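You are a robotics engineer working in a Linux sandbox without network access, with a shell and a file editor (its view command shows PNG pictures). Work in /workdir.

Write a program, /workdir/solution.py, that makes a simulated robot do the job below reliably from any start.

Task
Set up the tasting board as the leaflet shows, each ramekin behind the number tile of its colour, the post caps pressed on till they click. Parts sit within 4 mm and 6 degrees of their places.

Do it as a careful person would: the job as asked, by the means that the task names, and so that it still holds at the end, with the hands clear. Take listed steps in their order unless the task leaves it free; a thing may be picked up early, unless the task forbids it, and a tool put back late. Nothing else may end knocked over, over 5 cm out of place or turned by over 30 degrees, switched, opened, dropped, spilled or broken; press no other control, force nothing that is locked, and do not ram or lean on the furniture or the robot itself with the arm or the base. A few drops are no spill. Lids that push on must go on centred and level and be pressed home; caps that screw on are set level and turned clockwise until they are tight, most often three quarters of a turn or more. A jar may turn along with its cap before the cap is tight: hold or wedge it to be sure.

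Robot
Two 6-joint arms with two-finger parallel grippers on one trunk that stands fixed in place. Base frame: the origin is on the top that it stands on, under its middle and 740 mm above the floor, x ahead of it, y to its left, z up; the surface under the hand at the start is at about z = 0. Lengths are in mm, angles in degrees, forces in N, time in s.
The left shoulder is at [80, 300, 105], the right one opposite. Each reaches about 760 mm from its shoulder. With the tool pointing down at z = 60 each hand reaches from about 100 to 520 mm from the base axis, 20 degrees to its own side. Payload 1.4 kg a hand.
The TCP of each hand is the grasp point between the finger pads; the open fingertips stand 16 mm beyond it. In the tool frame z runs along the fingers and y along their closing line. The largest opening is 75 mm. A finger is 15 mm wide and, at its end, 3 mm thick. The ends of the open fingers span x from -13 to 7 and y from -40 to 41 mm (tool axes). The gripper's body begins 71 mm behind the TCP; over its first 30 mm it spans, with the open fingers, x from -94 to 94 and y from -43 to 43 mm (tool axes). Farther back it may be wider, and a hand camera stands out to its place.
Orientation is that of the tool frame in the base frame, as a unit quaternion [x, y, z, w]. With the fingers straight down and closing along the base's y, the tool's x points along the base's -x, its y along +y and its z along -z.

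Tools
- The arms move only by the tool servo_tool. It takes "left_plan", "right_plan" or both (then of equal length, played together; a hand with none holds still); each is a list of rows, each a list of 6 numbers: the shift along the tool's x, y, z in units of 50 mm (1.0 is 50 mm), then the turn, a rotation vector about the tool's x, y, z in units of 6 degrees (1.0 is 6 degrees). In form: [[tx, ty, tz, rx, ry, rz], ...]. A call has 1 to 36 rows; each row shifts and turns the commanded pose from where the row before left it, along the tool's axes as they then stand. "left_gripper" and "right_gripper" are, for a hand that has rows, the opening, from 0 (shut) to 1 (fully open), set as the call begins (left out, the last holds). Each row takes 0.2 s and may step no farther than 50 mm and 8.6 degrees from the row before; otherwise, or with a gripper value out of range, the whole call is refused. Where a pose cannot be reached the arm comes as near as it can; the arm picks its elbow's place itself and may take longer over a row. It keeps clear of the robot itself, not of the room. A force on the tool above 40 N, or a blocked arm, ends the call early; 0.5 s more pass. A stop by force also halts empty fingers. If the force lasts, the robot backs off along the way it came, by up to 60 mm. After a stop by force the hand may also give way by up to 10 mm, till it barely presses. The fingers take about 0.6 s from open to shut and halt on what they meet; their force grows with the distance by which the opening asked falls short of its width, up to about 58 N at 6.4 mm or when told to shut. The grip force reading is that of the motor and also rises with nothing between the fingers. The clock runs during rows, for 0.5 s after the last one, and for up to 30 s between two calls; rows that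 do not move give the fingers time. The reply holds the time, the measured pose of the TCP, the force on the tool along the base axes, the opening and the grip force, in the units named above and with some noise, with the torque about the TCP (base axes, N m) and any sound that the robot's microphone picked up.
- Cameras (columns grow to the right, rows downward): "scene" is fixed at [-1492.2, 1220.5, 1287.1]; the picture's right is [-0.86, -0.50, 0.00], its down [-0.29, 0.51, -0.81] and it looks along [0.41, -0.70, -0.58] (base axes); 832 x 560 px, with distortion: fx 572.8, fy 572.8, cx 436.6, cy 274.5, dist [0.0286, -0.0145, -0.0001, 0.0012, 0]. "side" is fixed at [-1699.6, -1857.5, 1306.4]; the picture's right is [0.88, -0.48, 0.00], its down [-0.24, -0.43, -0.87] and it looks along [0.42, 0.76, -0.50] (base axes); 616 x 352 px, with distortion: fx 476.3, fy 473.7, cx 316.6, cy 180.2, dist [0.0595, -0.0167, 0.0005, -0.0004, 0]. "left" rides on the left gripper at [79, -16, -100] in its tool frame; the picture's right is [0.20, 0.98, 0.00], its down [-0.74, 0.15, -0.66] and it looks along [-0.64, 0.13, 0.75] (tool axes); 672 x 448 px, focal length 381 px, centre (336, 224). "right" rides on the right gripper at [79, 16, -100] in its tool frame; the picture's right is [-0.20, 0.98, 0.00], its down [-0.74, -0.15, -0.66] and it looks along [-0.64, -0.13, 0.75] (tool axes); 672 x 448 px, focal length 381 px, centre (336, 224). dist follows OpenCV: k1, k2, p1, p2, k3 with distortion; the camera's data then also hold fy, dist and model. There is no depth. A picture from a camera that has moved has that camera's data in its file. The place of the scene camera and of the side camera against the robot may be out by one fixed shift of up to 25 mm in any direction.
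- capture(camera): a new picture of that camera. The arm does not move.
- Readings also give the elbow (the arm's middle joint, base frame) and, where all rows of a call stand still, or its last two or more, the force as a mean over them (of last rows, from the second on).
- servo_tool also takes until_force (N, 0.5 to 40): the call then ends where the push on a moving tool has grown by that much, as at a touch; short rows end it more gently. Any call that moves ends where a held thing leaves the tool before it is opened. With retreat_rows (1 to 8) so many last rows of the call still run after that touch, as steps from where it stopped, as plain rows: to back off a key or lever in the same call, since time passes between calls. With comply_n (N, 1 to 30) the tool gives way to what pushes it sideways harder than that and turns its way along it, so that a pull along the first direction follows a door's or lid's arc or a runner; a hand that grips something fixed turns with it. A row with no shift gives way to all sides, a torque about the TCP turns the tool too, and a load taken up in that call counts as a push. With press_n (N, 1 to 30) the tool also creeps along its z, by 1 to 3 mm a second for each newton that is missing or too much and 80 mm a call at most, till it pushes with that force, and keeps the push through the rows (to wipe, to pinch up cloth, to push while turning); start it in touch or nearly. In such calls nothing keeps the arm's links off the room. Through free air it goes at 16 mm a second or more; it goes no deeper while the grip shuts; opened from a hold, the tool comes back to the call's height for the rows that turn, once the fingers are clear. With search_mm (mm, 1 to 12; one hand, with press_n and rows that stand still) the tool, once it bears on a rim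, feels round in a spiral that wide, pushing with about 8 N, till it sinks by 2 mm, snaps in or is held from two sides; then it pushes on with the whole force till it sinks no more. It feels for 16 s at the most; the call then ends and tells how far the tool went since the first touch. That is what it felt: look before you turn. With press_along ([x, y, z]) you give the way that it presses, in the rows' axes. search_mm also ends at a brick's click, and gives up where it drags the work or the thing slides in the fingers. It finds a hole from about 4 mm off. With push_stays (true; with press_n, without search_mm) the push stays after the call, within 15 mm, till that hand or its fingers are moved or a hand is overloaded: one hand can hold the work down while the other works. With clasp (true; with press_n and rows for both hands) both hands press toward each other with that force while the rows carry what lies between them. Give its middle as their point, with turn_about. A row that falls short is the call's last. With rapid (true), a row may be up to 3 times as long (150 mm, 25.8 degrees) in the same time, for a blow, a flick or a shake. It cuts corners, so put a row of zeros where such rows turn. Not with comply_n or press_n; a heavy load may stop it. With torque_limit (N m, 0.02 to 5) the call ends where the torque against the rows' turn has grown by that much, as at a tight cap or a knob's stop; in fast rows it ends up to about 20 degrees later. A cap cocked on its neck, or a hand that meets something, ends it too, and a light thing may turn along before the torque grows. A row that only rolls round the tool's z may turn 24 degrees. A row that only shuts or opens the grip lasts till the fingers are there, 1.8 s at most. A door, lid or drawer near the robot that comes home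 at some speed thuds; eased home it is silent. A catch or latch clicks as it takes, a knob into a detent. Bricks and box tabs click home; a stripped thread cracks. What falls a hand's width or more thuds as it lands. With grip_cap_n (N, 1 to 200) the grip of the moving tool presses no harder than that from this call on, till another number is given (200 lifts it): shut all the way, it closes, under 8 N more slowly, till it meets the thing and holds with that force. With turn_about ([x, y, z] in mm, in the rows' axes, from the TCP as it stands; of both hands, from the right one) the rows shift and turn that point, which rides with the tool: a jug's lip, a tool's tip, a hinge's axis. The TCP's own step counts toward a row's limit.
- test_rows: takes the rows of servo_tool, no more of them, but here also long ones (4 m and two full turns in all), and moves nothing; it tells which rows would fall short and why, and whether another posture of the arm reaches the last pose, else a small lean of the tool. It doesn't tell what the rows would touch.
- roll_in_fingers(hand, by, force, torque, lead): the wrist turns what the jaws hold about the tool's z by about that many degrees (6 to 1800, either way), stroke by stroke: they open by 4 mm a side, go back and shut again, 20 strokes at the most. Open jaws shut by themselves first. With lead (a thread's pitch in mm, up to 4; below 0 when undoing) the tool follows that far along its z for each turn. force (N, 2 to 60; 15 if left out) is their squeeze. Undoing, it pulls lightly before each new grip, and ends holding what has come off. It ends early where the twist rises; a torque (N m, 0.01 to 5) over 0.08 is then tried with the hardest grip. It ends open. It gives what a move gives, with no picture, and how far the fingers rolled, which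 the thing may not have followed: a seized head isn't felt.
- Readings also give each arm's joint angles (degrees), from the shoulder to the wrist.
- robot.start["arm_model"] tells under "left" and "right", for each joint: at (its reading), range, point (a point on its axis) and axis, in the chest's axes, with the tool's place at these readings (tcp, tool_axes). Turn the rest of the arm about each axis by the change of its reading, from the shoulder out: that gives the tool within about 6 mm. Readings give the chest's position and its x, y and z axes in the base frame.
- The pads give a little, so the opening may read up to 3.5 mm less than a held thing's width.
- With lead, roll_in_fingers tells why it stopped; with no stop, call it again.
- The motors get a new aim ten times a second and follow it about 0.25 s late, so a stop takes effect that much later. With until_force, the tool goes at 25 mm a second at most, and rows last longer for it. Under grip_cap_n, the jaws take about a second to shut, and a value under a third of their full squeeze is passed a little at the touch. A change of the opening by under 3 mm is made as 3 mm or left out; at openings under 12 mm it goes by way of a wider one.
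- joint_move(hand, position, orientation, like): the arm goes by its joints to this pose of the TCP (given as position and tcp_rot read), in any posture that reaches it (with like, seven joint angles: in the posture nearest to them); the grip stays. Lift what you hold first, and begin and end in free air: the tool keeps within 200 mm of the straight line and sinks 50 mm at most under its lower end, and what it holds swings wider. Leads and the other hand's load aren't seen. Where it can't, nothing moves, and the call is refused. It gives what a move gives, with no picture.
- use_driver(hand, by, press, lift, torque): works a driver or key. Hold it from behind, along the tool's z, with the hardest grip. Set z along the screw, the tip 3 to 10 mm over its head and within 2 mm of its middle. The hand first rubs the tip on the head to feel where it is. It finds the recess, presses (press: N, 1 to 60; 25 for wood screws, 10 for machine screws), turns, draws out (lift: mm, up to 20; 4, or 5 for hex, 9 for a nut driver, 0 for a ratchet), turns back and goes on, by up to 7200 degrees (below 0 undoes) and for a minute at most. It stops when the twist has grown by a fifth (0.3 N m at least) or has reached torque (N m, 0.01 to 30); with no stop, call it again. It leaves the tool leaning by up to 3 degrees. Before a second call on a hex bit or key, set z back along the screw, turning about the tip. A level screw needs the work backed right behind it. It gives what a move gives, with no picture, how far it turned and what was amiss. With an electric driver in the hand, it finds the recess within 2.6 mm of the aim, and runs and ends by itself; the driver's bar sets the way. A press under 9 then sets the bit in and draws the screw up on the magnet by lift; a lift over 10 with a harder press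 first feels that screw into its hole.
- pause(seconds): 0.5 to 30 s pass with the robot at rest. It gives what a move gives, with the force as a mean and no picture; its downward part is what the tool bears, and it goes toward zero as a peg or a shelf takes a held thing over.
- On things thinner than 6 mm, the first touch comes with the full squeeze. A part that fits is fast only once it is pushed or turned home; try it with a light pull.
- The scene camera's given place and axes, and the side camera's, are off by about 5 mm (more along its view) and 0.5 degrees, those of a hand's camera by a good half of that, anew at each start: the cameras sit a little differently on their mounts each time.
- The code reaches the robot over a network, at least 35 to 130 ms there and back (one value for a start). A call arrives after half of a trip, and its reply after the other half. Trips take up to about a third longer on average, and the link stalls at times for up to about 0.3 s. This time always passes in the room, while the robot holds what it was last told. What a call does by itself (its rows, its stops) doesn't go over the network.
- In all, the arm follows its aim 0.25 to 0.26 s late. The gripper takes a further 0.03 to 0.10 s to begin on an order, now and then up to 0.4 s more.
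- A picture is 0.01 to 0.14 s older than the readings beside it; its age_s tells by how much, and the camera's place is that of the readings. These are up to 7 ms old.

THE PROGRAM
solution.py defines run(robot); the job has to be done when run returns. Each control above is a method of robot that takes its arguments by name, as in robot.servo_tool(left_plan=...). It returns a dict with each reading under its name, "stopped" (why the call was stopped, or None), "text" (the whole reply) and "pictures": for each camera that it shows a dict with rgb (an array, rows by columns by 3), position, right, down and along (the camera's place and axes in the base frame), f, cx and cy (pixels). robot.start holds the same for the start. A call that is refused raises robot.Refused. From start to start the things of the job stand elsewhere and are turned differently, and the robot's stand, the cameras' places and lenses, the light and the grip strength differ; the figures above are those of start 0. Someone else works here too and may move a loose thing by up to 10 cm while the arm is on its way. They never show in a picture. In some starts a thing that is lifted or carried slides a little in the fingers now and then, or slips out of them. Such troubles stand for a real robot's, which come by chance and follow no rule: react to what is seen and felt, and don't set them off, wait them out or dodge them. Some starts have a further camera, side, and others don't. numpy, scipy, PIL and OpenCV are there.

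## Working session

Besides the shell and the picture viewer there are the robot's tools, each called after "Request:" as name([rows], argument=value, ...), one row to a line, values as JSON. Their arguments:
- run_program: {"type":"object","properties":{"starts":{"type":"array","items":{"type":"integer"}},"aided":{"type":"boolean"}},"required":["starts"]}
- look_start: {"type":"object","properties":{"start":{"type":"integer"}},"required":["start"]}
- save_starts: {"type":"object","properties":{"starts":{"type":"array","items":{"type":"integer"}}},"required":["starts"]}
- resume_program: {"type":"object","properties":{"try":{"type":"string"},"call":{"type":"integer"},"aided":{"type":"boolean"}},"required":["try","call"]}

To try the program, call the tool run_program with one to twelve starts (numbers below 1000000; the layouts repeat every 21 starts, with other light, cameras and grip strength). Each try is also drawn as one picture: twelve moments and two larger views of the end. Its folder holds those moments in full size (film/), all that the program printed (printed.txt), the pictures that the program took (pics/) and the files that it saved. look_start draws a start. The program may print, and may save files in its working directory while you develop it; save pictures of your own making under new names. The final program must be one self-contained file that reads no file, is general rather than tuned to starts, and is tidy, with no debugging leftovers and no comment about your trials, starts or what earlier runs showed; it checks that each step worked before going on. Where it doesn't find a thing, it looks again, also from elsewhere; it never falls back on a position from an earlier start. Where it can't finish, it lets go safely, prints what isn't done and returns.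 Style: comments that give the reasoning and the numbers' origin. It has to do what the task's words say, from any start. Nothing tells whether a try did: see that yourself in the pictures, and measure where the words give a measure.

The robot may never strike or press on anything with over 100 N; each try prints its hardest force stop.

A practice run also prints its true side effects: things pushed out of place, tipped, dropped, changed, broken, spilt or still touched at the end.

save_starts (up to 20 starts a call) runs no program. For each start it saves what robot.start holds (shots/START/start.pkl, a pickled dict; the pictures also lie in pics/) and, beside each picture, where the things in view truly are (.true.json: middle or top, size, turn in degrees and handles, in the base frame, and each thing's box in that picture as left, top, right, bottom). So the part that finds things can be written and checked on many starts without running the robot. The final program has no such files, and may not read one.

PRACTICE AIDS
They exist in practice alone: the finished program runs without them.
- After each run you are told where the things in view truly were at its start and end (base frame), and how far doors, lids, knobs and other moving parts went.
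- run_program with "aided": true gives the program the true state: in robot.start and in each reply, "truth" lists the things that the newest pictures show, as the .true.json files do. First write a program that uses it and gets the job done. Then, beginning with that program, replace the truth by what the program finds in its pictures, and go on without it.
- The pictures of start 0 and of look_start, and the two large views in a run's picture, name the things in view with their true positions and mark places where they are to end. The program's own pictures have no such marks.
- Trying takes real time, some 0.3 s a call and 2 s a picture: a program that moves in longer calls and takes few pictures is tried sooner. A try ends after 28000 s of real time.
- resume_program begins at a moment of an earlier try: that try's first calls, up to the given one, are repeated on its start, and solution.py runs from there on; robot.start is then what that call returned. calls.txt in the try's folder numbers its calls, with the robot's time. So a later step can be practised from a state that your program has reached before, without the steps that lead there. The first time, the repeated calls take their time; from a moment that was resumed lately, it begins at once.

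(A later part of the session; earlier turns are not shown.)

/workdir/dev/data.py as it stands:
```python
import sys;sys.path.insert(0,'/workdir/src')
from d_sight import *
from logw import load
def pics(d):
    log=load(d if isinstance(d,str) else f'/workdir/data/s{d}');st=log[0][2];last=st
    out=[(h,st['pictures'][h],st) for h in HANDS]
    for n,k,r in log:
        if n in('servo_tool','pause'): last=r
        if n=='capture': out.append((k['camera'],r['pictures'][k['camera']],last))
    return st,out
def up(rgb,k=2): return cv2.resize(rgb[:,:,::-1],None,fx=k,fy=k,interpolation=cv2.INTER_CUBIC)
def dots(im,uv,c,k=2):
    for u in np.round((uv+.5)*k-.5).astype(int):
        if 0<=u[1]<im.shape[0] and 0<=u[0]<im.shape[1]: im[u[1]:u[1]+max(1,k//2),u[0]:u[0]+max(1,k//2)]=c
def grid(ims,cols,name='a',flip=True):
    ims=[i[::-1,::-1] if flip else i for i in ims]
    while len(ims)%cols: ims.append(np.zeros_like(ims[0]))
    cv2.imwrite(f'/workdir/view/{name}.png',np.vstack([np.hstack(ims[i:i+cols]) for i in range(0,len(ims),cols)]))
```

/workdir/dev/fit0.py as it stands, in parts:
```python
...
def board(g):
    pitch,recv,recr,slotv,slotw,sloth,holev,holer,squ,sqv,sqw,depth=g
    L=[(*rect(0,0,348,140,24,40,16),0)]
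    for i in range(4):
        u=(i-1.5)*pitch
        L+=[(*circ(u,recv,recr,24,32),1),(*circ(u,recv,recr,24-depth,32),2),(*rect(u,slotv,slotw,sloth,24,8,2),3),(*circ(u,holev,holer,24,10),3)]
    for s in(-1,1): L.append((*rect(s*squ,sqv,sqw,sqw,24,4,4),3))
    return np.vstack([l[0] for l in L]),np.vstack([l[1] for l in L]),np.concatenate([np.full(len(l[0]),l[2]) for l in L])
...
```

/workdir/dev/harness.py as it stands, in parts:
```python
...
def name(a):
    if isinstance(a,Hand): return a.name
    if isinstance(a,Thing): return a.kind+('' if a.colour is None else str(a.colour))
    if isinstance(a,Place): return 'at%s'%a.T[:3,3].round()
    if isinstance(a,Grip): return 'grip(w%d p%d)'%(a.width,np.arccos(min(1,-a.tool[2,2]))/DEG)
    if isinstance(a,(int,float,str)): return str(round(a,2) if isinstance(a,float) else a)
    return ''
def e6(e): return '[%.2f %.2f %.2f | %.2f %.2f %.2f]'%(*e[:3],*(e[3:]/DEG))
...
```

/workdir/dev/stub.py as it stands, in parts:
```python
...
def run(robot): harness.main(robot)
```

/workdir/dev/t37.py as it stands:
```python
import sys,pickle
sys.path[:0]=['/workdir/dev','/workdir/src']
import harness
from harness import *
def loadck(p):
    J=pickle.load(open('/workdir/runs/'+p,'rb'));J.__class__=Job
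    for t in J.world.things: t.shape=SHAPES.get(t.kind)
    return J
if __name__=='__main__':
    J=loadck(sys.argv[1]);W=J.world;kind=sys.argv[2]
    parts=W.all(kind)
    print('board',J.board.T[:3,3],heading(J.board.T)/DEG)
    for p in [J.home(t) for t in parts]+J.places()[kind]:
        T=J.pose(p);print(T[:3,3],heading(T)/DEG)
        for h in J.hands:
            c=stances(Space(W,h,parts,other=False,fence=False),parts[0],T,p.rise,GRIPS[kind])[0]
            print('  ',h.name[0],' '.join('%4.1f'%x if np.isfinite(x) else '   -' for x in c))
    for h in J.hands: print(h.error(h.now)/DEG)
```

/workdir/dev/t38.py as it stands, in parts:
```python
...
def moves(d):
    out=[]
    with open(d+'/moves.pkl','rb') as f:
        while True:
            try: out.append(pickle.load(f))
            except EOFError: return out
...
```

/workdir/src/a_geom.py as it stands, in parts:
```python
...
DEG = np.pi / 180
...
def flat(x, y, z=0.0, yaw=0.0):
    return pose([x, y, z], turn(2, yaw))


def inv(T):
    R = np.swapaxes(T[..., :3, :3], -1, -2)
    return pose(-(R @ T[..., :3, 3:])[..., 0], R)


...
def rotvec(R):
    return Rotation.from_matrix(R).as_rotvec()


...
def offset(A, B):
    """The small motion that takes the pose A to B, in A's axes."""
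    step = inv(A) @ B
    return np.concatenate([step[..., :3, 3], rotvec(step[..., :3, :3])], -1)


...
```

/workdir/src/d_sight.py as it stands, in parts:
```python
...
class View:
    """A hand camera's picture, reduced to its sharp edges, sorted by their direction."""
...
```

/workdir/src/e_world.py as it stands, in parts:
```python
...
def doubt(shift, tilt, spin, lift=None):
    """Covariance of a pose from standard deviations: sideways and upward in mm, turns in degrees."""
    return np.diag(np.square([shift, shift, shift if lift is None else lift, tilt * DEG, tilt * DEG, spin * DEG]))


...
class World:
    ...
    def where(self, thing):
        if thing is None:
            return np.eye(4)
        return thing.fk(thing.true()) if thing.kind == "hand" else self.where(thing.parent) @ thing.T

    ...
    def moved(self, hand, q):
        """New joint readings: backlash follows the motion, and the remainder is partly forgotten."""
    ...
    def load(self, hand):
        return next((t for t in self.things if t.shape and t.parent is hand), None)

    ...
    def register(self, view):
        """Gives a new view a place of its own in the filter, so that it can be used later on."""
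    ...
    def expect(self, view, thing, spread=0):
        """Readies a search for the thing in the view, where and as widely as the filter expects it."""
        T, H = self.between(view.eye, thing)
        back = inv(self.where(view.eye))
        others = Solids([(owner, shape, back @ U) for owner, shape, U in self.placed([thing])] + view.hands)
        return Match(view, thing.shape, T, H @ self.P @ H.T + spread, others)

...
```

View /tmp/a.png

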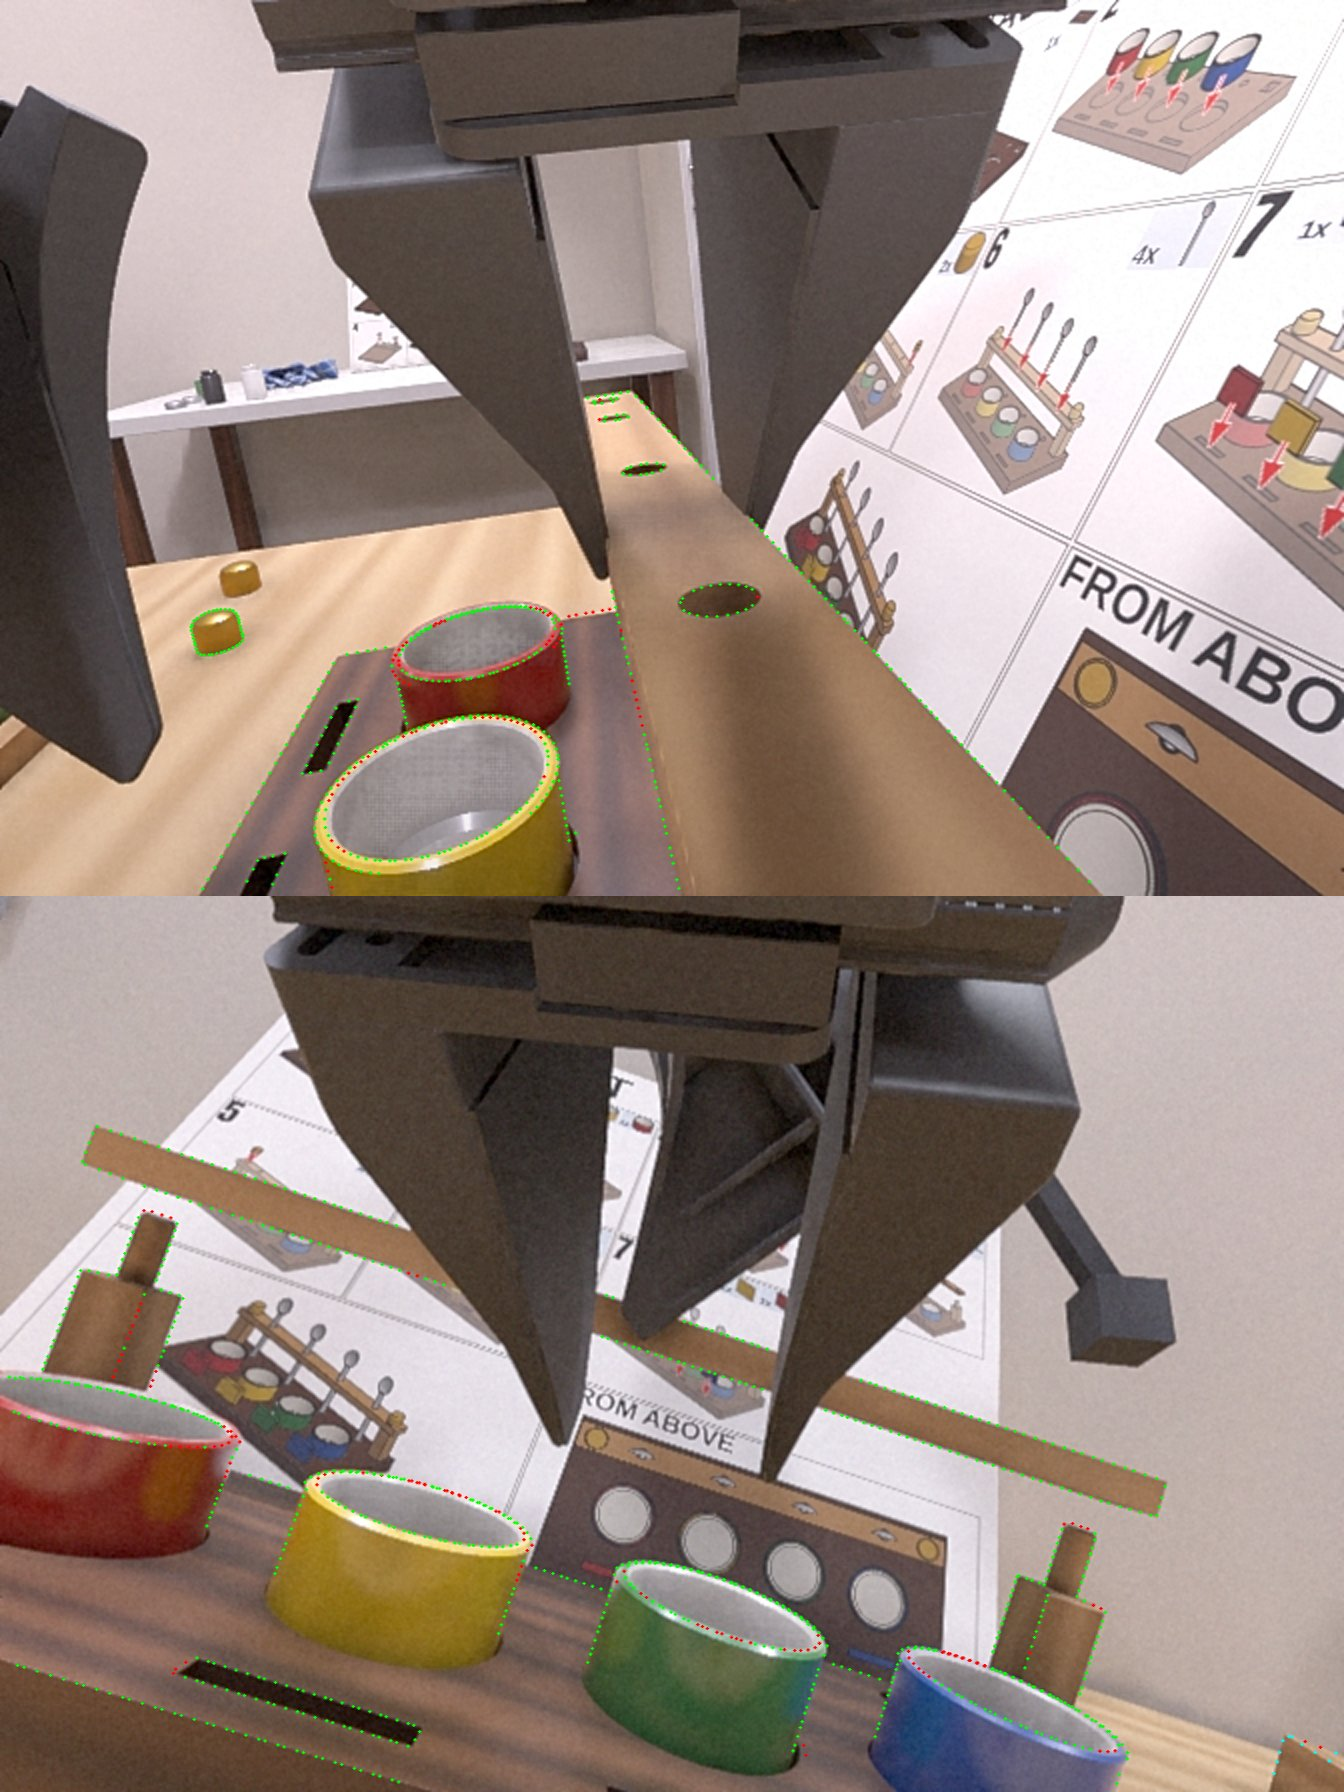

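```bash
cd /workdir && ls runs/020_start10/pics | sed -n '1,6p;120,130p'; python3 - <<'EOF'
import json,glob
for s in range(12):
    for h in('left','right'):
        f=sorted(glob.glob(f'/workdir/runs/020_start{s}/pics/*{h}.json'))
        d=json.load(open(f[3]));print(s,h,{k:v for k,v in d.items() if k not in('position','right','down','along')})
EOF
```

```text
000_left.json
000_left.png
000_right.json
000_right.png
000_scene.json
000_scene.png
300_right.png
302_left.json
302_left.png
344_right.json
344_right.png
346_left.json
346_left.png
382_right.json
382_right.png
384_left.json
384_left.png
0 left {'f': 381.0, 'cx': 336.0, 'cy': 224.0, 'age_s': 0.041}
0 right {'f': 381.0, 'cx': 336.0, 'cy': 224.0, 'age_s': 0.035}
1 left {'f': 381.0, 'cx': 336.0, 'cy': 224.0, 'age_s': 0.02}
1 right {'f': 381.0, 'cx': 336.0, 'cy': 224.0, 'age_s': 0.031}
2 left {'f': 381.0, 'cx': 336.0, 'cy': 224.0, 'age_s': 0.044}
2 right {'f': 381.0, 'cx': 336.0, 'cy': 224.0, 'age_s': 0.028}
3 left {'f': 381.0, 'cx': 336.0, 'cy': 224.0, 'age_s': 0.025}
3 right {'f': 381.0, 'cx': 336.0, 'cy': 224.0, 'age_s': 0.036}
4 left {'f': 381.0, 'cx': 336.0, 'cy': 224.0, 'age_s': 0.043}
4 right {'f': 381.0, 'cx': 336.0, 'cy': 224.0, 'age_s': 0.047}
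5 left {'f': 381.0, 'cx': 336.0, 'cy': 224.0, 'age_s': 0.109}
5 right {'f': 381.0, 'cx': 336.0, 'cy': 224.0, 'age_s': 0.13}
6 left {'f': 381.0, 'cx': 336.0, 'cy': 224.0, 'age_s': 0.03}
6 right {'f': 381.0, 'cx': 336.0, 'cy': 224.0, 'age_s': 0.049}
7 left {'f': 381.0, 'cx': 336.0, 'cy': 224.0, 'age_s': 0.096}
7 right {'f': 381.0, 'cx': 336.0, 'cy': 224.0, 'age_s': 0.096}
8 left {'f': 381.0, 'cx': 336.0, 'cy': 224.0, 'age_s': 0.017}
8 right {'f': 381.0, 'cx': 336.0, 'cy': 224.0, 'age_s': 0.025}
9 left {'f': 381.0, 'cx': 336.0, 'cy': 224.0, 'age_s': 0.026}
9 right {'f': 381.0, 'cx': 336.0, 'cy': 224.0, 'age_s': 0.024}
10 left {'f': 381.0, 'cx': 336.0, 'cy': 224.0, 'age_s': 0.034}
10 right {'f': 381.0, 'cx': 336.0, 'cy': 224.0, 'age_s': 0.046}
11 left {'f': 381.0, 'cx': 336.0, 'cy': 224.0, 'age_s': 0.037}
11 right {'f': 381.0, 'cx': 336.0, 'cy': 224.0, 'age_s': 0.042}
```

```bash
cd /workdir && cat dev/t38.py | head -20; df -h /workdir | tail -1; cat > dev/t43.py <<'EOF'
from t37 import *
from t38 import moves
import json
from PIL import Image
J=loadck('020_start10/ck/209.pkl');W=J.world
M=moves('020_start10') if 0 else None
def loadpic(p):
    d=json.load(open(p+'.json'));d['rgb']=np.array(Image.open(p+'.png').convert('RGB'));return d
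ms=[]
f=open('/workdir/runs/020_start10/moves.pkl','rb')
while True:
    try: ms.append(pickle.load(f))
    except EOFError: break
for m in ms:
    if 209<m['n']<=260:
        h=W.hands[m['hand']];W.moved(h,m['q']);h.width=m['reply'][m['hand']+'_gripper_width']
rail=W.all('rail')[0];rail.T=J.board.T@flat(-.9,49,105);rail.parent=None
v=W.register(View(loadpic('/workdir/runs/020_start10/pics/302_left'),'left'))
C=W.where(v.eye);print('camera in board',inv(J.board.T)@C)
fits={}
for t in [J.board,rail]+W.all('post')+W.all('ramekin'):
    m=W.expect(v,t,doubt(3,1,1)).run(W.rng)
    fits[t]=m
    cov=np.linalg.inv(m.information+m.trust)
    print(name(t),'%d/%d'%(m.found,m.sought),e6(offset(m.expected,m.T)),'sig',e6(np.sqrt(cov.diagonal())))
B=fits[J.board].T
for t,m in fits.items(): print(name(t),(inv(B)@m.T)[:3,3],rotvec((inv(B)@m.T)[:3,:3])/DEG)
EOF
cd dev; python3 t43.py
```

```text
import sys,pickle,glob
sys.path[:0]=['/workdir/dev','/workdir/src']
from a_geom import *
np.set_printoptions(precision=2,suppress=True,linewidth=200)
def moves(d):
    out=[]
    with open(d+'/moves.pkl','rb') as f:
        while True:
            try: out.append(pickle.load(f))
            except EOFError: return out
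st=pickle.load(open('/workdir/shots/0/start.pkl','rb'))
ch={h:Chain(st,h) for h in HANDS}
if __name__=='__main__':
  rows=[]
  for d in sorted(glob.glob('/workdir/runs/'+sys.argv[1]+'*')):
    for m in moves(d):
        if m['action']=='follow' and m['k'].get('free',True) and len(m['a'][0])==1 and not m['stopped']:
            dq=m['a'][0][-1]-m['q0']
            if np.abs(dq[:3]).max()<1e-6:
                e=m['q']-m['a'][0][-1];c=ch[m['hand']]
/dev/vda        252G   13G   69G  15% /
camera in board [[  -0.95   -0.32    0.05   -5.14]
 [   0.06   -0.04    1.   -193.4 ]
 [  -0.32    0.95    0.06   95.89]
 [   0.      0.      0.      1.  ]]
board 64/65 [-1.53 1.12 1.11 | 0.02 -0.04 0.30] sig [0.18 0.63 0.27 | 0.12 0.11 0.24]
rail 56/57 [-1.84 1.64 1.40 | 1.09 -0.60 0.44] sig [1.52 0.20 0.09 | 0.45 0.05 0.75]
post 64/68 [-7.05 1.06 1.47 | -0.98 0.82 -0.71] sig [1.45 0.95 0.16 | 0.56 0.79 0.60]
post 57/68 [-5.42 6.71 1.29 | -0.14 -0.32 -0.09] sig [0.89 1.35 0.14 | 0.81 0.55 0.65]
ramekin3 50/59 [-0.22 2.68 -0.22 | -0.38 1.93 0.22] sig [0.75 0.28 0.16 | 0.31 0.25 1.00]
ramekin2 65/71 [-0.94 1.42 1.24 | -0.01 -0.34 0.03] sig [0.50 0.33 0.15 | 0.26 0.27 1.00]
ramekin1 58/68 [-0.49 0.88 -0.47 | 0.18 -0.07 0.01] sig [0.55 0.31 0.17 | 0.33 0.26 1.01]
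ramekin0 45/54 [-1.17 0.39 -0.28 | 0.09 -0.33 -0.06] sig [2.03 1.63 0.54 | 0.32 0.30 1.01]
board [0. 0. 0.] [0. 0. 0.]
rail [ -0.89  49.56 105.27] [ 1.07 -0.57  0.14]
post [158.9   57.16  10.22] [ -0.42   1.27 -90.71]
post [-159.53   58.47   10.24] [-0.33 -0.33 -0.76]
ramekin3 [113.87  -5.36  14.69] [-1.17  1.74 44.92]
ramekin2 [37.34 -6.23 16.15] [ 0.11 -0.29 44.82]
ramekin1 [-37.91  -7.87  14.47] [ 0.38  0.11 74.32]
ramekin0 [-113.38   -6.23   14.72] [ 0.08 -0.18 75.06]
```

```bash
cd /workdir && for s in 1 5; do grep -n "TEXT" runs/020_start$s/log.txt | grep -v "None \['stops so far[^,]*\]$" | grep -v "TEXT None" | cut -c1-300; done; grep -B6 -A3 "leaves\|left the\|slip" runs/020_start1/log.txt | grep -v "TEXT None" | head -24 | cut -c1-250; grep -B6 -A1 "TEXT [a-z]" runs/020_start5/log.txt | grep -v "TEXT None" | cut -c1-250
```

```text
221:140     TEXT stopped in row 7 (left hand): the held thing left the tool; the commanded pose is now the measured one ['stopped in row 7 (left hand): the held thing left the tool; the commanded pose is now the measured one']
119: 75     TEXT stopped in row 6 (left hand): the held thing left the tool; the commanded pose is now the measured one ['stopped in row 6 (left hand): the held thing left the tool; the commanded pose is now the measured one']
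701:471   TEXT stopped in row 1 (left hand): the held thing left the tool; the commanded pose is now the measured one ['heard: thud', 'stopped in row 1 (left hand): the held thing left the tool; the commanded pose is now the measured one']
136   l follow n1 dq[-0.2   0.63 -0.39  0.17 -0.09  0.07] err[ 0.13 -0.2   0.24 -0.05 -0.04  0.19] F [-5  2 -2] 
137   l grip (0, 60) -> 52.2 F [-4  0  0] 
138   l follow n1 dq[ 0.01 -0.51 -1.93  2.45  0.    0.01] err[-0.12  0.38  0.02  0.09 -0.1  -0.  ] F [ 2 -1 -4] 
139   l ease  F [ 1  0 -1] 
139 put left ramekin2 at[38. -6. 16.]
139   travel left 0
140     TEXT stopped in row 7 (left hand): the held thing left the tool; the commanded pose is now the measured one ['stopped in row 7 (left hand): the held thing left the tool; the commanded pose is now the measured one']
140     l follow n3 dq[-34.68   9.97 -24.21  13.53  -3.12  -7.68] err[ 20.9  -11.06   8.53 -12.02   2.4    0.45] F [0 1 0] E[114.94 153.30 92.02 | -6.67 -13.28 0.00]
140     TROUBLE the left arm stopped: stopped in row 7 (left hand): the held thing left the tool; the commanded pose is now the measured one
140 MISHAP the left arm stopped: stopped in row 7 (left hand): the held thing left the tool; the commanded pose is now the measured one
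141 l grip (0, 60) -> 0.0 F [1 0 0] 
142 l follow n1 dq[ 0.01  0.89 -4.87  4.02  0.01  0.01] err[ 0.15 -0.43  0.22 -0.36 -0.03  0.02] F [-2  0 -2] 
142 seek ramekin2
 71   l follow n1 dq[ 0.04 -0.05 -0.53  0.23  0.1   0.05] err[ 0.09  0.04 -0.14  0.09  0.11  0.17] F [-2  0 -2] 
 72   l grip (0, 60) -> 52.3 F [0 0 0] 
 73   l follow n1 dq[ 0.   -0.58 -1.87  2.5   0.    0.  ] err[-0.14  0.24  0.25  0.05 -0.05 -0.01] F [ 0  0 -5] 
 74   l ease  F [-2  0 -1] 
 74 put left ramekin0 at[-114.   -6.   16.]
 74   travel left 0
 75     TEXT stopped in row 6 (left hand): the held thing left the tool; the commanded pose is now the measured one ['stopped in row 6 (left hand): the held thing left the tool; the commanded pose is now the measured one']
 75     l follow n5 dq[-20.12  -4.64   0.1    3.72  -0.32  -2.04] err[11.38 -2.63 -1.1   1.04 -2.36  2.57] F [-1  1 -1] E[21.12 83.13 42.37 | 2.31 -3.01 -0.00]
--
467     truth in board [-111.78   50.22  157.  ] yaw -13.0 est [-113.63   50.75  157.53]
467   watch left spoon at[-114.   52.   16.] 70
468     r follow n1 dq[ 29.74  43.96 -51.79  -3.85 -28.74 -35.01] err[-0.05  0.68 -1.47  0.92 -0.14  0.23] F [-6 -2 -7] E[-0.97 1.06 76.05 | -0.17 0.59 -0.63]
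469     LOOK r rail:68/77 ramekin0:51/65 post:23/25 cap:17/18 board:14/14 spoon:30/36 E[-1.09 1.54 75.31 | -0.50 0.52 -0.57] sig[0.5  1.32 0.78]
469       truth in board [-111.78   50.22  157.  ] yaw -13.0 est [-113.5    49.88  156.78]
470   l follow n1 dq[ 0.    0.    0.   -0.38 -0.74 -0.15] err[ 0.01 -0.03  0.    0.19 -0.16 -0.31] F [ 0  1 -2] E[0.93 -0.62 76.56 | -0.97 0.46 0.35]
471   TEXT stopped in row 1 (left hand): the held thing left the tool; the commanded pose is now the measured one ['heard: thud', 'stopped in row 1 (left hand): the held thing left the tool; the commanded pose is now the measured one']
471   l follow n1 dq[ 0.    0.    0.   -0.19  0.27  0.36] err[ 0.07  0.02  0.01  0.2  -0.17 -0.29] F [1 1 0] E[1.27 -0.59 76.27 | -0.91 0.45 0.32]
```

```bash
cd /workdir && python3 dev/summ.py 020 | cut -c1-420
```

```text
start0 t=1151 real=2038  30:Lram12>+ 57:Lram11>.+ 83:Lram23>+ 106:Lram35>+ 129:Rpos24>+ 155:Rpos12> 174:Lpos54>+ 207:Lrai35>.+ 253:Lcap19>+(snap) 282:Rcap39>+(snap) 319:Rspo50>++ 352:Rspo45 !364[fingers missed spoon] regain:spoon 368:Rspo45>++ 405:Rspo60>++ regain:spoon 449:Lspo50>++ 489:Rspo60 !492[spoon isn't where it was] regain:spoon 498:Rspo55 !501[spoon isn't where it was] regain:spoon 507:Rspo60 !510[spoon isn
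start1 t=300 real=549  30:Lram18>+ 61:Lram18>+ 87:Lram30 !90[ramekin isn't where it was] regain:ramekin seek:ramekin 90:Lram41>...+ 127:Lram23> !140[opped in row 7 (left hand): held thing left tool] seek:ramekin !144[o way is found to get every ramekin to its place]* finish
start10 t=1539 real=3058  30:Lram12>+ 56:Lram17>..+ 89:Lram29>+ 118:Lram41>+ 144:Rpos12>+ 176:Lpos54>+ 209:Rrai35>................+ !437[rail doesn't go all way down] unload> !440[right arm finds no way] unload>.......... !567[right arm can't reach] unload set_down seek:rail !594[rail can't be found] seek:rail !612[rail can't be found] seek:rail !630[rail can't be found] seek:rail !636[ow 2 steps farther than a row c
start11 t=1337 real=2605  36:Lram11>+ 64:Lram12>+ 87:Lram17>.+ 114:Lram29>+ 138:Rpos23>.+ 171:Lpos53>+ 201:Lrai36>+ 227:Lcap14>+(snap) 259:Rcap29>+(snap) 295:Rspo45>...++ 365:Rspo49>++ 408:Rspo59>++ 452:Lspo45>++ 492:Rspo59>++ 532:Ltil10>+ 564:Rtil10>.+ 597:Ltil10>+ 627:Ltil15>..+ review:True finish
start2 t=1137 real=2209  30:Lram18>+ 56:Lram24>+ 79:Lram36>+ 102:Lram41>+ 126:Rpos12>+ 154:Rpos42>+ 190:Rrai30>+ 215:Rcap9>+(snap) 247:Lcap34>+(snap) 279:Rspo30>++ 319:Rspo34>++ 366:Rspo44>...++ 439:Rspo59>++ 477:Ltil9>+ 507:Rtil10>+ 540:Rtil10>+ 568:Rtil10>+ review:True finish
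start3 t=369 real=704  32:Lram11>+ 57:Lram24>+ 82:Lram23>+ 105:Lram47> !116[left arm finds no way] unload> !117[left arm finds no way] unload> !118[left arm finds no way] unload> 129:Lram47> !139[left arm finds no way] unload> !141[left arm finds no way] unload> !142[left arm finds no way] unload> 153:Lram47> !163[left arm finds no way] unload> !164[left arm finds no way] unload> !165[left arm finds no way] unload> 1
start4 t=1245 real=2419  30:Lram11>.+ 63:Lram11>.+ 87:Lram12>+ 111:Lram29>+ 138:Lpos18>+ 169:Lpos24>+ 197:Lrai36>+ 223:Lcap14>+(snap) 255:Lcap29>+(snap) 289:Lspo35>...+..+ 362:Lspo35>++ 401:Lspo50>++ 437:Lspo60>++ 475:Ltil10>+ 508:Ltil10>.+ 545:Ltil10>+ 574:Ltil0 TEXT@583>.+ review:True finish
start5 t=934 real=1774  36:Lram12>+ 64:Lram11> !75[opped in row 6 (left hand): held thing left tool] seek:ramekin 79:Lram11>+ 114:Lram6>+ 138:Lram24>.+ 172:Rpos11>.+ 210:Lpos54>.+ 245:Rrai35>..+ 304:Lcap14>+(snap) 332:Rcap24>+(snap) 367:Rspo35>++ 410:Rspo45>++ 450:Lspo50>(thud) !471[opped in row 1 (left hand): held thing left tool] seek:spoon !479[no way is found to get every spoon to its place] regain:spoon seek:spo
start6 t=1313 real=2520  36:Lram11>+ 61:Lram17>+ 86:Lram35>+ 112:Lram35> !125[left arm finds no way] unload> !126[left arm finds no way] unload> !127[left arm finds no way] unload> 138:Lram30> !150[left arm finds no way] unload> !151[left arm finds no way] unload>+ 168:Rpos12>+ 195:Lpos36>+ 225:Rrai36>+ 251:Lcap24>+(snap) 285:Rcap39>+(snap) 317:Rspo35>++ 361:Lspo60>++ 402:Rspo35>.++ 443:Rspo50>+.+ 480:Rspo60>++ 523:L
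start7 t=1180 real=2291  30:Lram11>+ 56:Lram12>+ 83:Lram11>+ 111:Lram17 !114[ramekin isn't where it was] regain:ramekin seek:ramekin 114:Lram24>+ 139:Rpos12>+ 168:Rpos42>+ 194:Lrai18>+ !225[rail doesn't go all way down] unload>+ 252:Lcap4>+(snap) 282:Rcap24>+(snap) 312:Rspo30>++ 346:Rspo34>++ 383:Rspo44>++ 418:Rspo59>+....+ 476:Ltil10>+ 503:Rtil10>+ 532:Rtil10>+ 557:Ltil5>.+ review:True finish
start8 t=1596 real=3121  30:Lram12 !34[ramekin isn't where it was] regain:ramekin seek:ramekin 34:Lram12>+ 58:Lram11>+ 81:Lram6>+ 103:Lram18>+ 126:Rpos12>+ 154:Lpos36>.................. !293[post doesn't go in] unload>...+ 330:Lrai24>.+ TEXT@374 !374[its limit at 40 N (readings are from after stop)] unload>.+ 413:Lcap9>+(snap) 454:Rcap19>+(snap) 483:Lspo64>++ 527:Rspo45>++ 564:Rspo30>++ 602:Rspo39>++ 640:Ltil9>+ 668:
start9 t=1486 real=3338  32:Lram12 !36[ramekin isn't where it was] regain:ramekin seek:ramekin 36:Lram11>+ 62:Lram17> !72[left arm finds no way] unload> !73[left arm finds no way] unload> !74[left arm finds no way] unload> 85:Lram30>+ 109:Lram11> !118[left arm finds no way] unload> !119[left arm finds no way] unload> !120[left arm finds no way] unload> 131:Lram30>+ 155:Lram23>.+ 184:Rpos30>..+ 224:Rpos12> 242:Lpos42>
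```

```bash
cd /workdir && cat > dev/t44.py <<'EOF'
import re,glob,sys
for f in sorted(glob.glob('/workdir/runs/%s_start*/log.txt'%sys.argv[1])):
    on=False;out=''
    for l in open(f):
        if ' take ' in l:
            if out: print(f.split('/')[-2][4:],out)
            on='spoon' in l;out=l.split()[0]+' '+l.split()[2][0]+l.split()[-1] if on else ''
        if not on: continue
        if 'grip (0' in l: out+=' w'+l.split('->')[1].split()[0]
        elif ' grip (' in l and 'E[' in l: out+=' | open'
        if 'LOOK' in l and 'E[' in l: e=float(re.search(r'E\[.*? (\S+)\]',l).group(1))
        if 'truth in board' in l:
            y=float(re.search(r'yaw (\S+)',l).group(1));out+=' %d:%.0f/%.0f'%(int(l.split()[0]),(y+90)%180-90,e)
    if out: print(f.split('/')[-2][4:],out)
EOF
python3 dev/t44.py 020 | cut -c1-230
```

```text
start0 319 rp50) w21.8 332:3/0 334:3/-1 336:3/-1 340:4/-0 342:4/-0 348:5/0 | open 352:5/0
start0 352 rp45) w4.6
start0 368 rp45) w21.8 381:-2/-1 383:-1/-1 385:-1/-1 393:-1/0 395:-1/-0 401:-1/-0 | open 405:-1/-0
start0 405 rp60) w21.8 417:3/-0 419:3/-0 421:3/2 428:0/-0 430:1/-0 439:1/0 | open 443:1/-0
start0 449 lp50) w21.8 463:0/2 465:-2/0 467:-2/1 476:-3/0 478:-3/1 485:-3/0 | open 489:-3/-0
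start0 489 rp60)
start0 498 rp55)
start0 507 rp60)
start0 516 rp55)
start0 525 rp60)
start0 534 rp55)
start0 543 rp59)
start0 552 rp54)
start0 559 rp59)
start0 568 rp55)
start11 295 rp45) w22.0 309:1/-2 311:3/-0 313:3/-0 340:4/0 342:4/0 351:3/-1 353:3/-1 361:4/0 | open 365:4/0
start11 365 rp49) w22.0 377:3/-1 380:5/1 382:5/-0 394:5/-0 396:5/-1 404:6/-0 | open 408:6/1
start11 408 rp59) w22.0 419:2/-1 423:2/-1 425:2/-3 436:5/-0 438:5/-1 448:5/0 | open 452:5/0
start11 452 lp45) w22.0 466:5/2 468:3/1 470:3/0 478:2/0 480:3/0 488:2/0 | open 492:2/0
start11 492 rp59) w22.0 505:1/-2 507:2/-0 509:2/-1 521:3/0 523:3/-0 528:3/1 | open 532:3/-0
start2 279 rp30) w21.9 292:-3/-1 294:-1/-0 296:-1/-0 308:-1/-1 310:-2/-1 315:-1/-0 | open 319:-1/-0
start2 319 rp34) w21.9 331:3/1 334:3/0 336:3/-1 346:3/-0 348:3/0 362:4/0 | open 366:4/1
start2 366 rp44) w21.9 377:2/-0 379:2/-0 381:2/-1 413:3/-1 415:3/-1 424:4/-0 426:4/-1 435:5/0 | open 439:5/1
start2 439 rp59) w21.9 451:4/0 455:4/0 457:4/1 463:3/-0 465:3/-2 473:5/0 | open 477:5/0
start4 289 lp35) w21.8 305:1/1 307:0/0 309:0/0 329:0/-0 331:0/-0 338:0/0 340:0/0 358:-1/0 | open 362:-1/0
start4 362 lp35) w21.8 376:2/1 378:1/1 380:1/1 386:1/0 388:1/1 397:0/0 | open 401:0/0
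start4 401 lp50) w21.8 414:-2/2 416:-2/2 418:-2/0 423:-2/0 425:-2/1 433:-4/0 | open 437:-4/-0
start4 437 lp60) w21.8 450:-1/1 453:-2/-0 455:-2/0 463:-2/-0 465:-2/1 471:-3/-1 | open 475:-3/0
start5 367 rp35) w21.8 380:-1/-1 384:0/0 386:0/0 396:0/-0 398:0/-0 406:0/0 | open 410:0/0
start5 410 rp45) w21.6 424:-8/-1 427:-7/-0 429:-7/0 437:-10/-1 439:-10/-1 446:-12/-0 | open 450:-12/-0
start5 450 lp50) w21.3 465:-13/-1 467:-13/-1 469:-13/-1 w0.0
start6 317 rp35) w21.8 332:-1/-1 334:0/-0 336:0/-0 343:0/0 345:0/-0 357:0/-0 | open 361:0/-0
start6 361 lp60) w21.8 375:0/2 377:-1/1 379:-1/2 390:-4/-0 392:-4/-1 398:-3/-0 | open 402:-3/-0
start6 402 rp35) w21.8 413:1/-1 416:2/-0 418:2/-0 430:2/-0 432:2/-0 439:3/0 | open 443:2/0
start6 443 rp50) w21.8 455:3/-0 457:3/-0 459:3/-1 465:4/-0 467:4/-1 476:5/0 | open 480:5/0
start6 480 rp60) w21.8 492:2/0 494:2/-0 496:2/-0 510:2/-0 512:2/-1 519:2/0 | open 523:2/-0
start7 312 rp30) w22.0 324:2/1 326:1/0 328:1/0 332:0/0 334:0/0 342:1/0 | open 346:1/-0
start7 346 rp34) w22.1 357:0/0 359:0/0 361:0/1 369:0/-0 371:0/-1 379:1/-0 | open 383:1/0
start7 383 rp44) w22.0 396:1/-1 398:2/-0 400:2/-0 406:2/0 408:2/-0 414:2/0 | open 418:2/0
start7 418 rp59) w22.0 431:0/-0 433:0/-0 435:0/0 443:0/-0 445:0/-1 456:0/-1 458:0/-1 472:1/-0 | open 476:1/-0
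start8 483 lp64) w6.8 497:3/-1 499:3/-0 501:3/-1 513:5/-0 515:5/-1 523:6/0 | open 527:6/-0
start8 527 rp45) w7.0 538:-4/1 542:-4/-0 544:-5/-0 552:-4/0 554:-4/-0 560:-4/-0 | open 564:-4/0
start8 564 rp30) w21.8 577:-2/-1 579:-1/-1 581:-1/-1 589:0/-0 591:0/-0 598:0/0 | open 602:0/0
start8 602 rp39) w21.8 614:-3/-1 618:-2/0 620:-2/-0 628:-1/0 630:-1/0 636:-2/-1 | open 640:-2/-0
start8 789 lp30) w21.8 802:-2/-1 804:-1/-0 806:-1/-0 823:-1/-0 825:-1/-0 834:-1/0 | open 838:-1/-0
start9 376 rp45) w22.0 390:4/0 392:4/-0 394:4/0 407:5/0 409:5/0 419:4/-0 | open 423:4/1
start9 423 rp55) w21.6 434:6/0 437:6/1 439:6/2 454:5/0 456:5/0 469:6/0 471:6/-0 480:7/-0 | open 484:7/0
start9 484 rp60) w21.6 498:-11/-2 501:-9/0 503:-10/-0 510:-12/-0 512:-89/-0 528:-88/1 530:-88/1 550:-87/2 552:-87/2 580:-88/1 582:-88/1 597:-88/1 599:-88/1 624:-87/2 626:-87/2 w4.3 651:-89/-0 656:-88/1 658:-88/1 w4.3 664:-56/-1 67
```

```bash
cd /workdir && ls runs/020_start1/ov | tail -2; ls runs/020_start5/ov | sed -n '/47[0-9]/p'; python3 - <<'EOF'
import cv2,numpy as np,glob
a=cv2.imread(sorted(glob.glob('runs/020_start1/ov/*'))[-1]);b=cv2.imread(sorted(glob.glob('runs/020_start5/ov/47*'))[-1])
c=cv2.imread(sorted(glob.glob('runs/020_start2/ov/48*'))[0]);d=cv2.imread(sorted(glob.glob('runs/020_start2/ov/*'))[-1])
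r=lambda x:cv2.resize(x,None,fx=.6,fy=.6,interpolation=cv2.INTER_AREA)
cv2.imwrite('/tmp/a.png',np.vstack([np.hstack([r(a),r(b)]),np.hstack([r(c),r(d)])]))
EOF
```

```text
133.jpg
144.jpg
475.jpg
477.jpg
479.jpg
```

View /tmp/a.png

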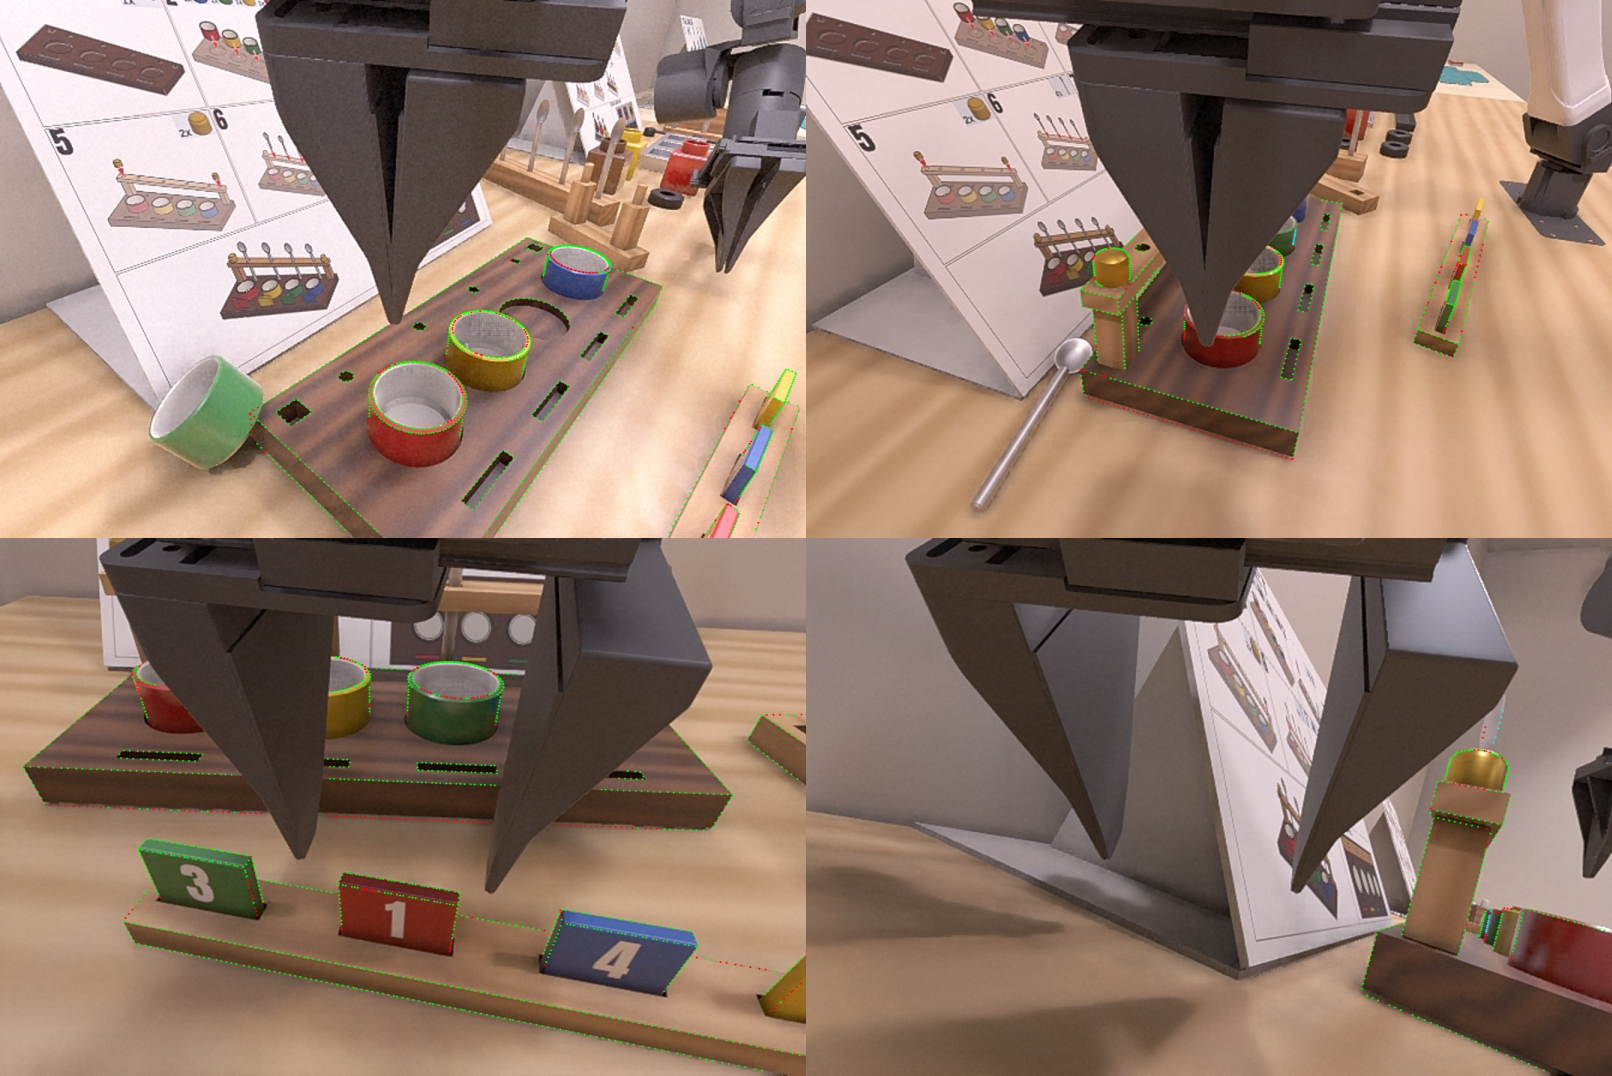

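```bash
cd /workdir && cat dev/shapefit.py | head -50; python3 - <<'EOF'
import cv2,numpy as np,glob
a=cv2.imread('runs/020_start10/pics/302_left.png')[::-1,::-1][270:400,115:285]
b=cv2.imread('runs/020_start10/pics/300_right.png')[::-1,::-1][290:420,140:310]
r=lambda x:cv2.resize(x,None,fx=4,fy=4,interpolation=cv2.INTER_CUBIC)
cv2.imwrite('/tmp/a.png',np.hstack([r(a),r(b)]))
EOF
```

```text
from data import *
from scipy.spatial import cKDTree
def fit(make,p,groups,free,reaches=(6,4,3,2,1.5,1.3,1.3),prior=3.0,verbose=True):
    """groups: dict(spread,X,obs=[(view,A,B,key,others)]); pose in camera = A@X@B; make(p)->{key:Shape}"""
    p=dict(p);p0=dict(p)
    for reach in reaches:
        S=make(p);D=[make({**p,k:p[k]+.15}) for k in free];n=len(free)
        H=np.eye(n)/prior**2;g=np.array([p0[k]-p[k] for k in free])/prior**2;back=[];hits=cnt=0;res=[]
        for G in groups:
            A_=np.zeros((n+6,n+6));b_=np.zeros(n+6)
            for v,A,B,key,others in G['obs']:
                T=A@G['X']@B
                m=Match(v,S[key],T,np.eye(6),others(S,G) if callable(others) else others)
                if m.count<8: continue
                uv,nrm,bins=v.place(T,m.points,m.directions)
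                to=v.points[v.maps()[1].ravel()[v.cells(uv,bins)]]-uv;miss=(to*nrm).sum(1)
                w=(1-(miss/reach)**2).clip(0)**2*(np.linalg.norm(to,axis=1)<reach+1.5)
                hits+=((w>0)&(abs(miss)<1)).sum();cnt+=len(w);res+=list(miss[w>0])
                w/=.4**2+.25**2*np.bincount(m.lines,w)[m.lines]
                J=np.zeros((len(uv),n+6));J[:,n:]=np.einsum('ni,nij->nj',nrm,v.motion(T,m.points))@adjoint(inv(B))
                for k,d in enumerate(D):
                    pts,dr,_=d[key].outline(inv(T)[:3,3],v.f,.8)
                    dr=dr*np.sign(dr@[.31,.57,.76])[:,None];d0=m.directions*np.sign(m.directions@[.31,.57,.76])[:,None]
                    j=cKDTree(np.hstack([pts,3*dr])).query(np.hstack([m.points,3*d0]))[1]
                    q=pts[j]+dr[j]*((m.points-pts[j])*dr[j]).sum(1)[:,None]
                    J[:,k]=(((v.project(apply(T,q))-uv)*nrm).sum(1)/.15)*(np.linalg.norm(q-m.points,axis=1)<.6)
                A_+=J.T@(J*w[:,None]);b_+=J.T@(w*miss)
            tr=np.linalg.inv(G['spread']);x=np.append(G['X'][:3,3],rotvec(G['X'][:3,:3]))
            A_[n:,n:]+=tr;b_[n:]-=tr@x
            K=np.linalg.inv(A_[n:,n:]);H+=A_[:n,:n]-A_[:n,n:]@K@A_[n:,:n];g=g+b_[:n]-A_[:n,n:]@K@b_[n:]
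            back.append((K,b_[n:],A_[n:,:n]))
        dp=np.linalg.solve(H,g) if n else np.zeros(0)
        for k,d in zip(free,dp): p[k]+=d
        for G,(K,b,C) in zip(groups,back): G['X']=G['X']@twist(K@(b-C@dp))
        if verbose: print(reach,'share %.2f rms %.2f'%(hits/cnt,np.std(res)))
    if n: print(' '.join('%s=%.2f(%.2f)'%(k,p[k],s) for k,s in zip(free,np.sqrt(np.diag(np.linalg.inv(H))))))
    return p
def draw(im,v,shape,T,others,k=1):
    m=Match(v,shape,T,np.eye(6),others)
    if not m.count: return
    uv,nrm,bins=v.place(T,m.points,m.directions)
    to=v.points[v.maps()[1].ravel()[v.cells(uv,bins)]]-uv;hit=(abs((to*nrm).sum(1))<1)&(np.linalg.norm(to,axis=1)<2.8)
    for u,h in zip((uv+.5)*k-.5,hit): cv2.circle(im,tuple(int(a) for a in np.round(u*8)),int(8*max(.6,k*.3)),(0,255,0) if h else (0,0,255),-1,cv2.LINE_AA,3)
def bright(v,k=1,g=.6): return up((np.clip(v.rgb/255.,0,1)**g*255).astype(np.uint8),k)
```

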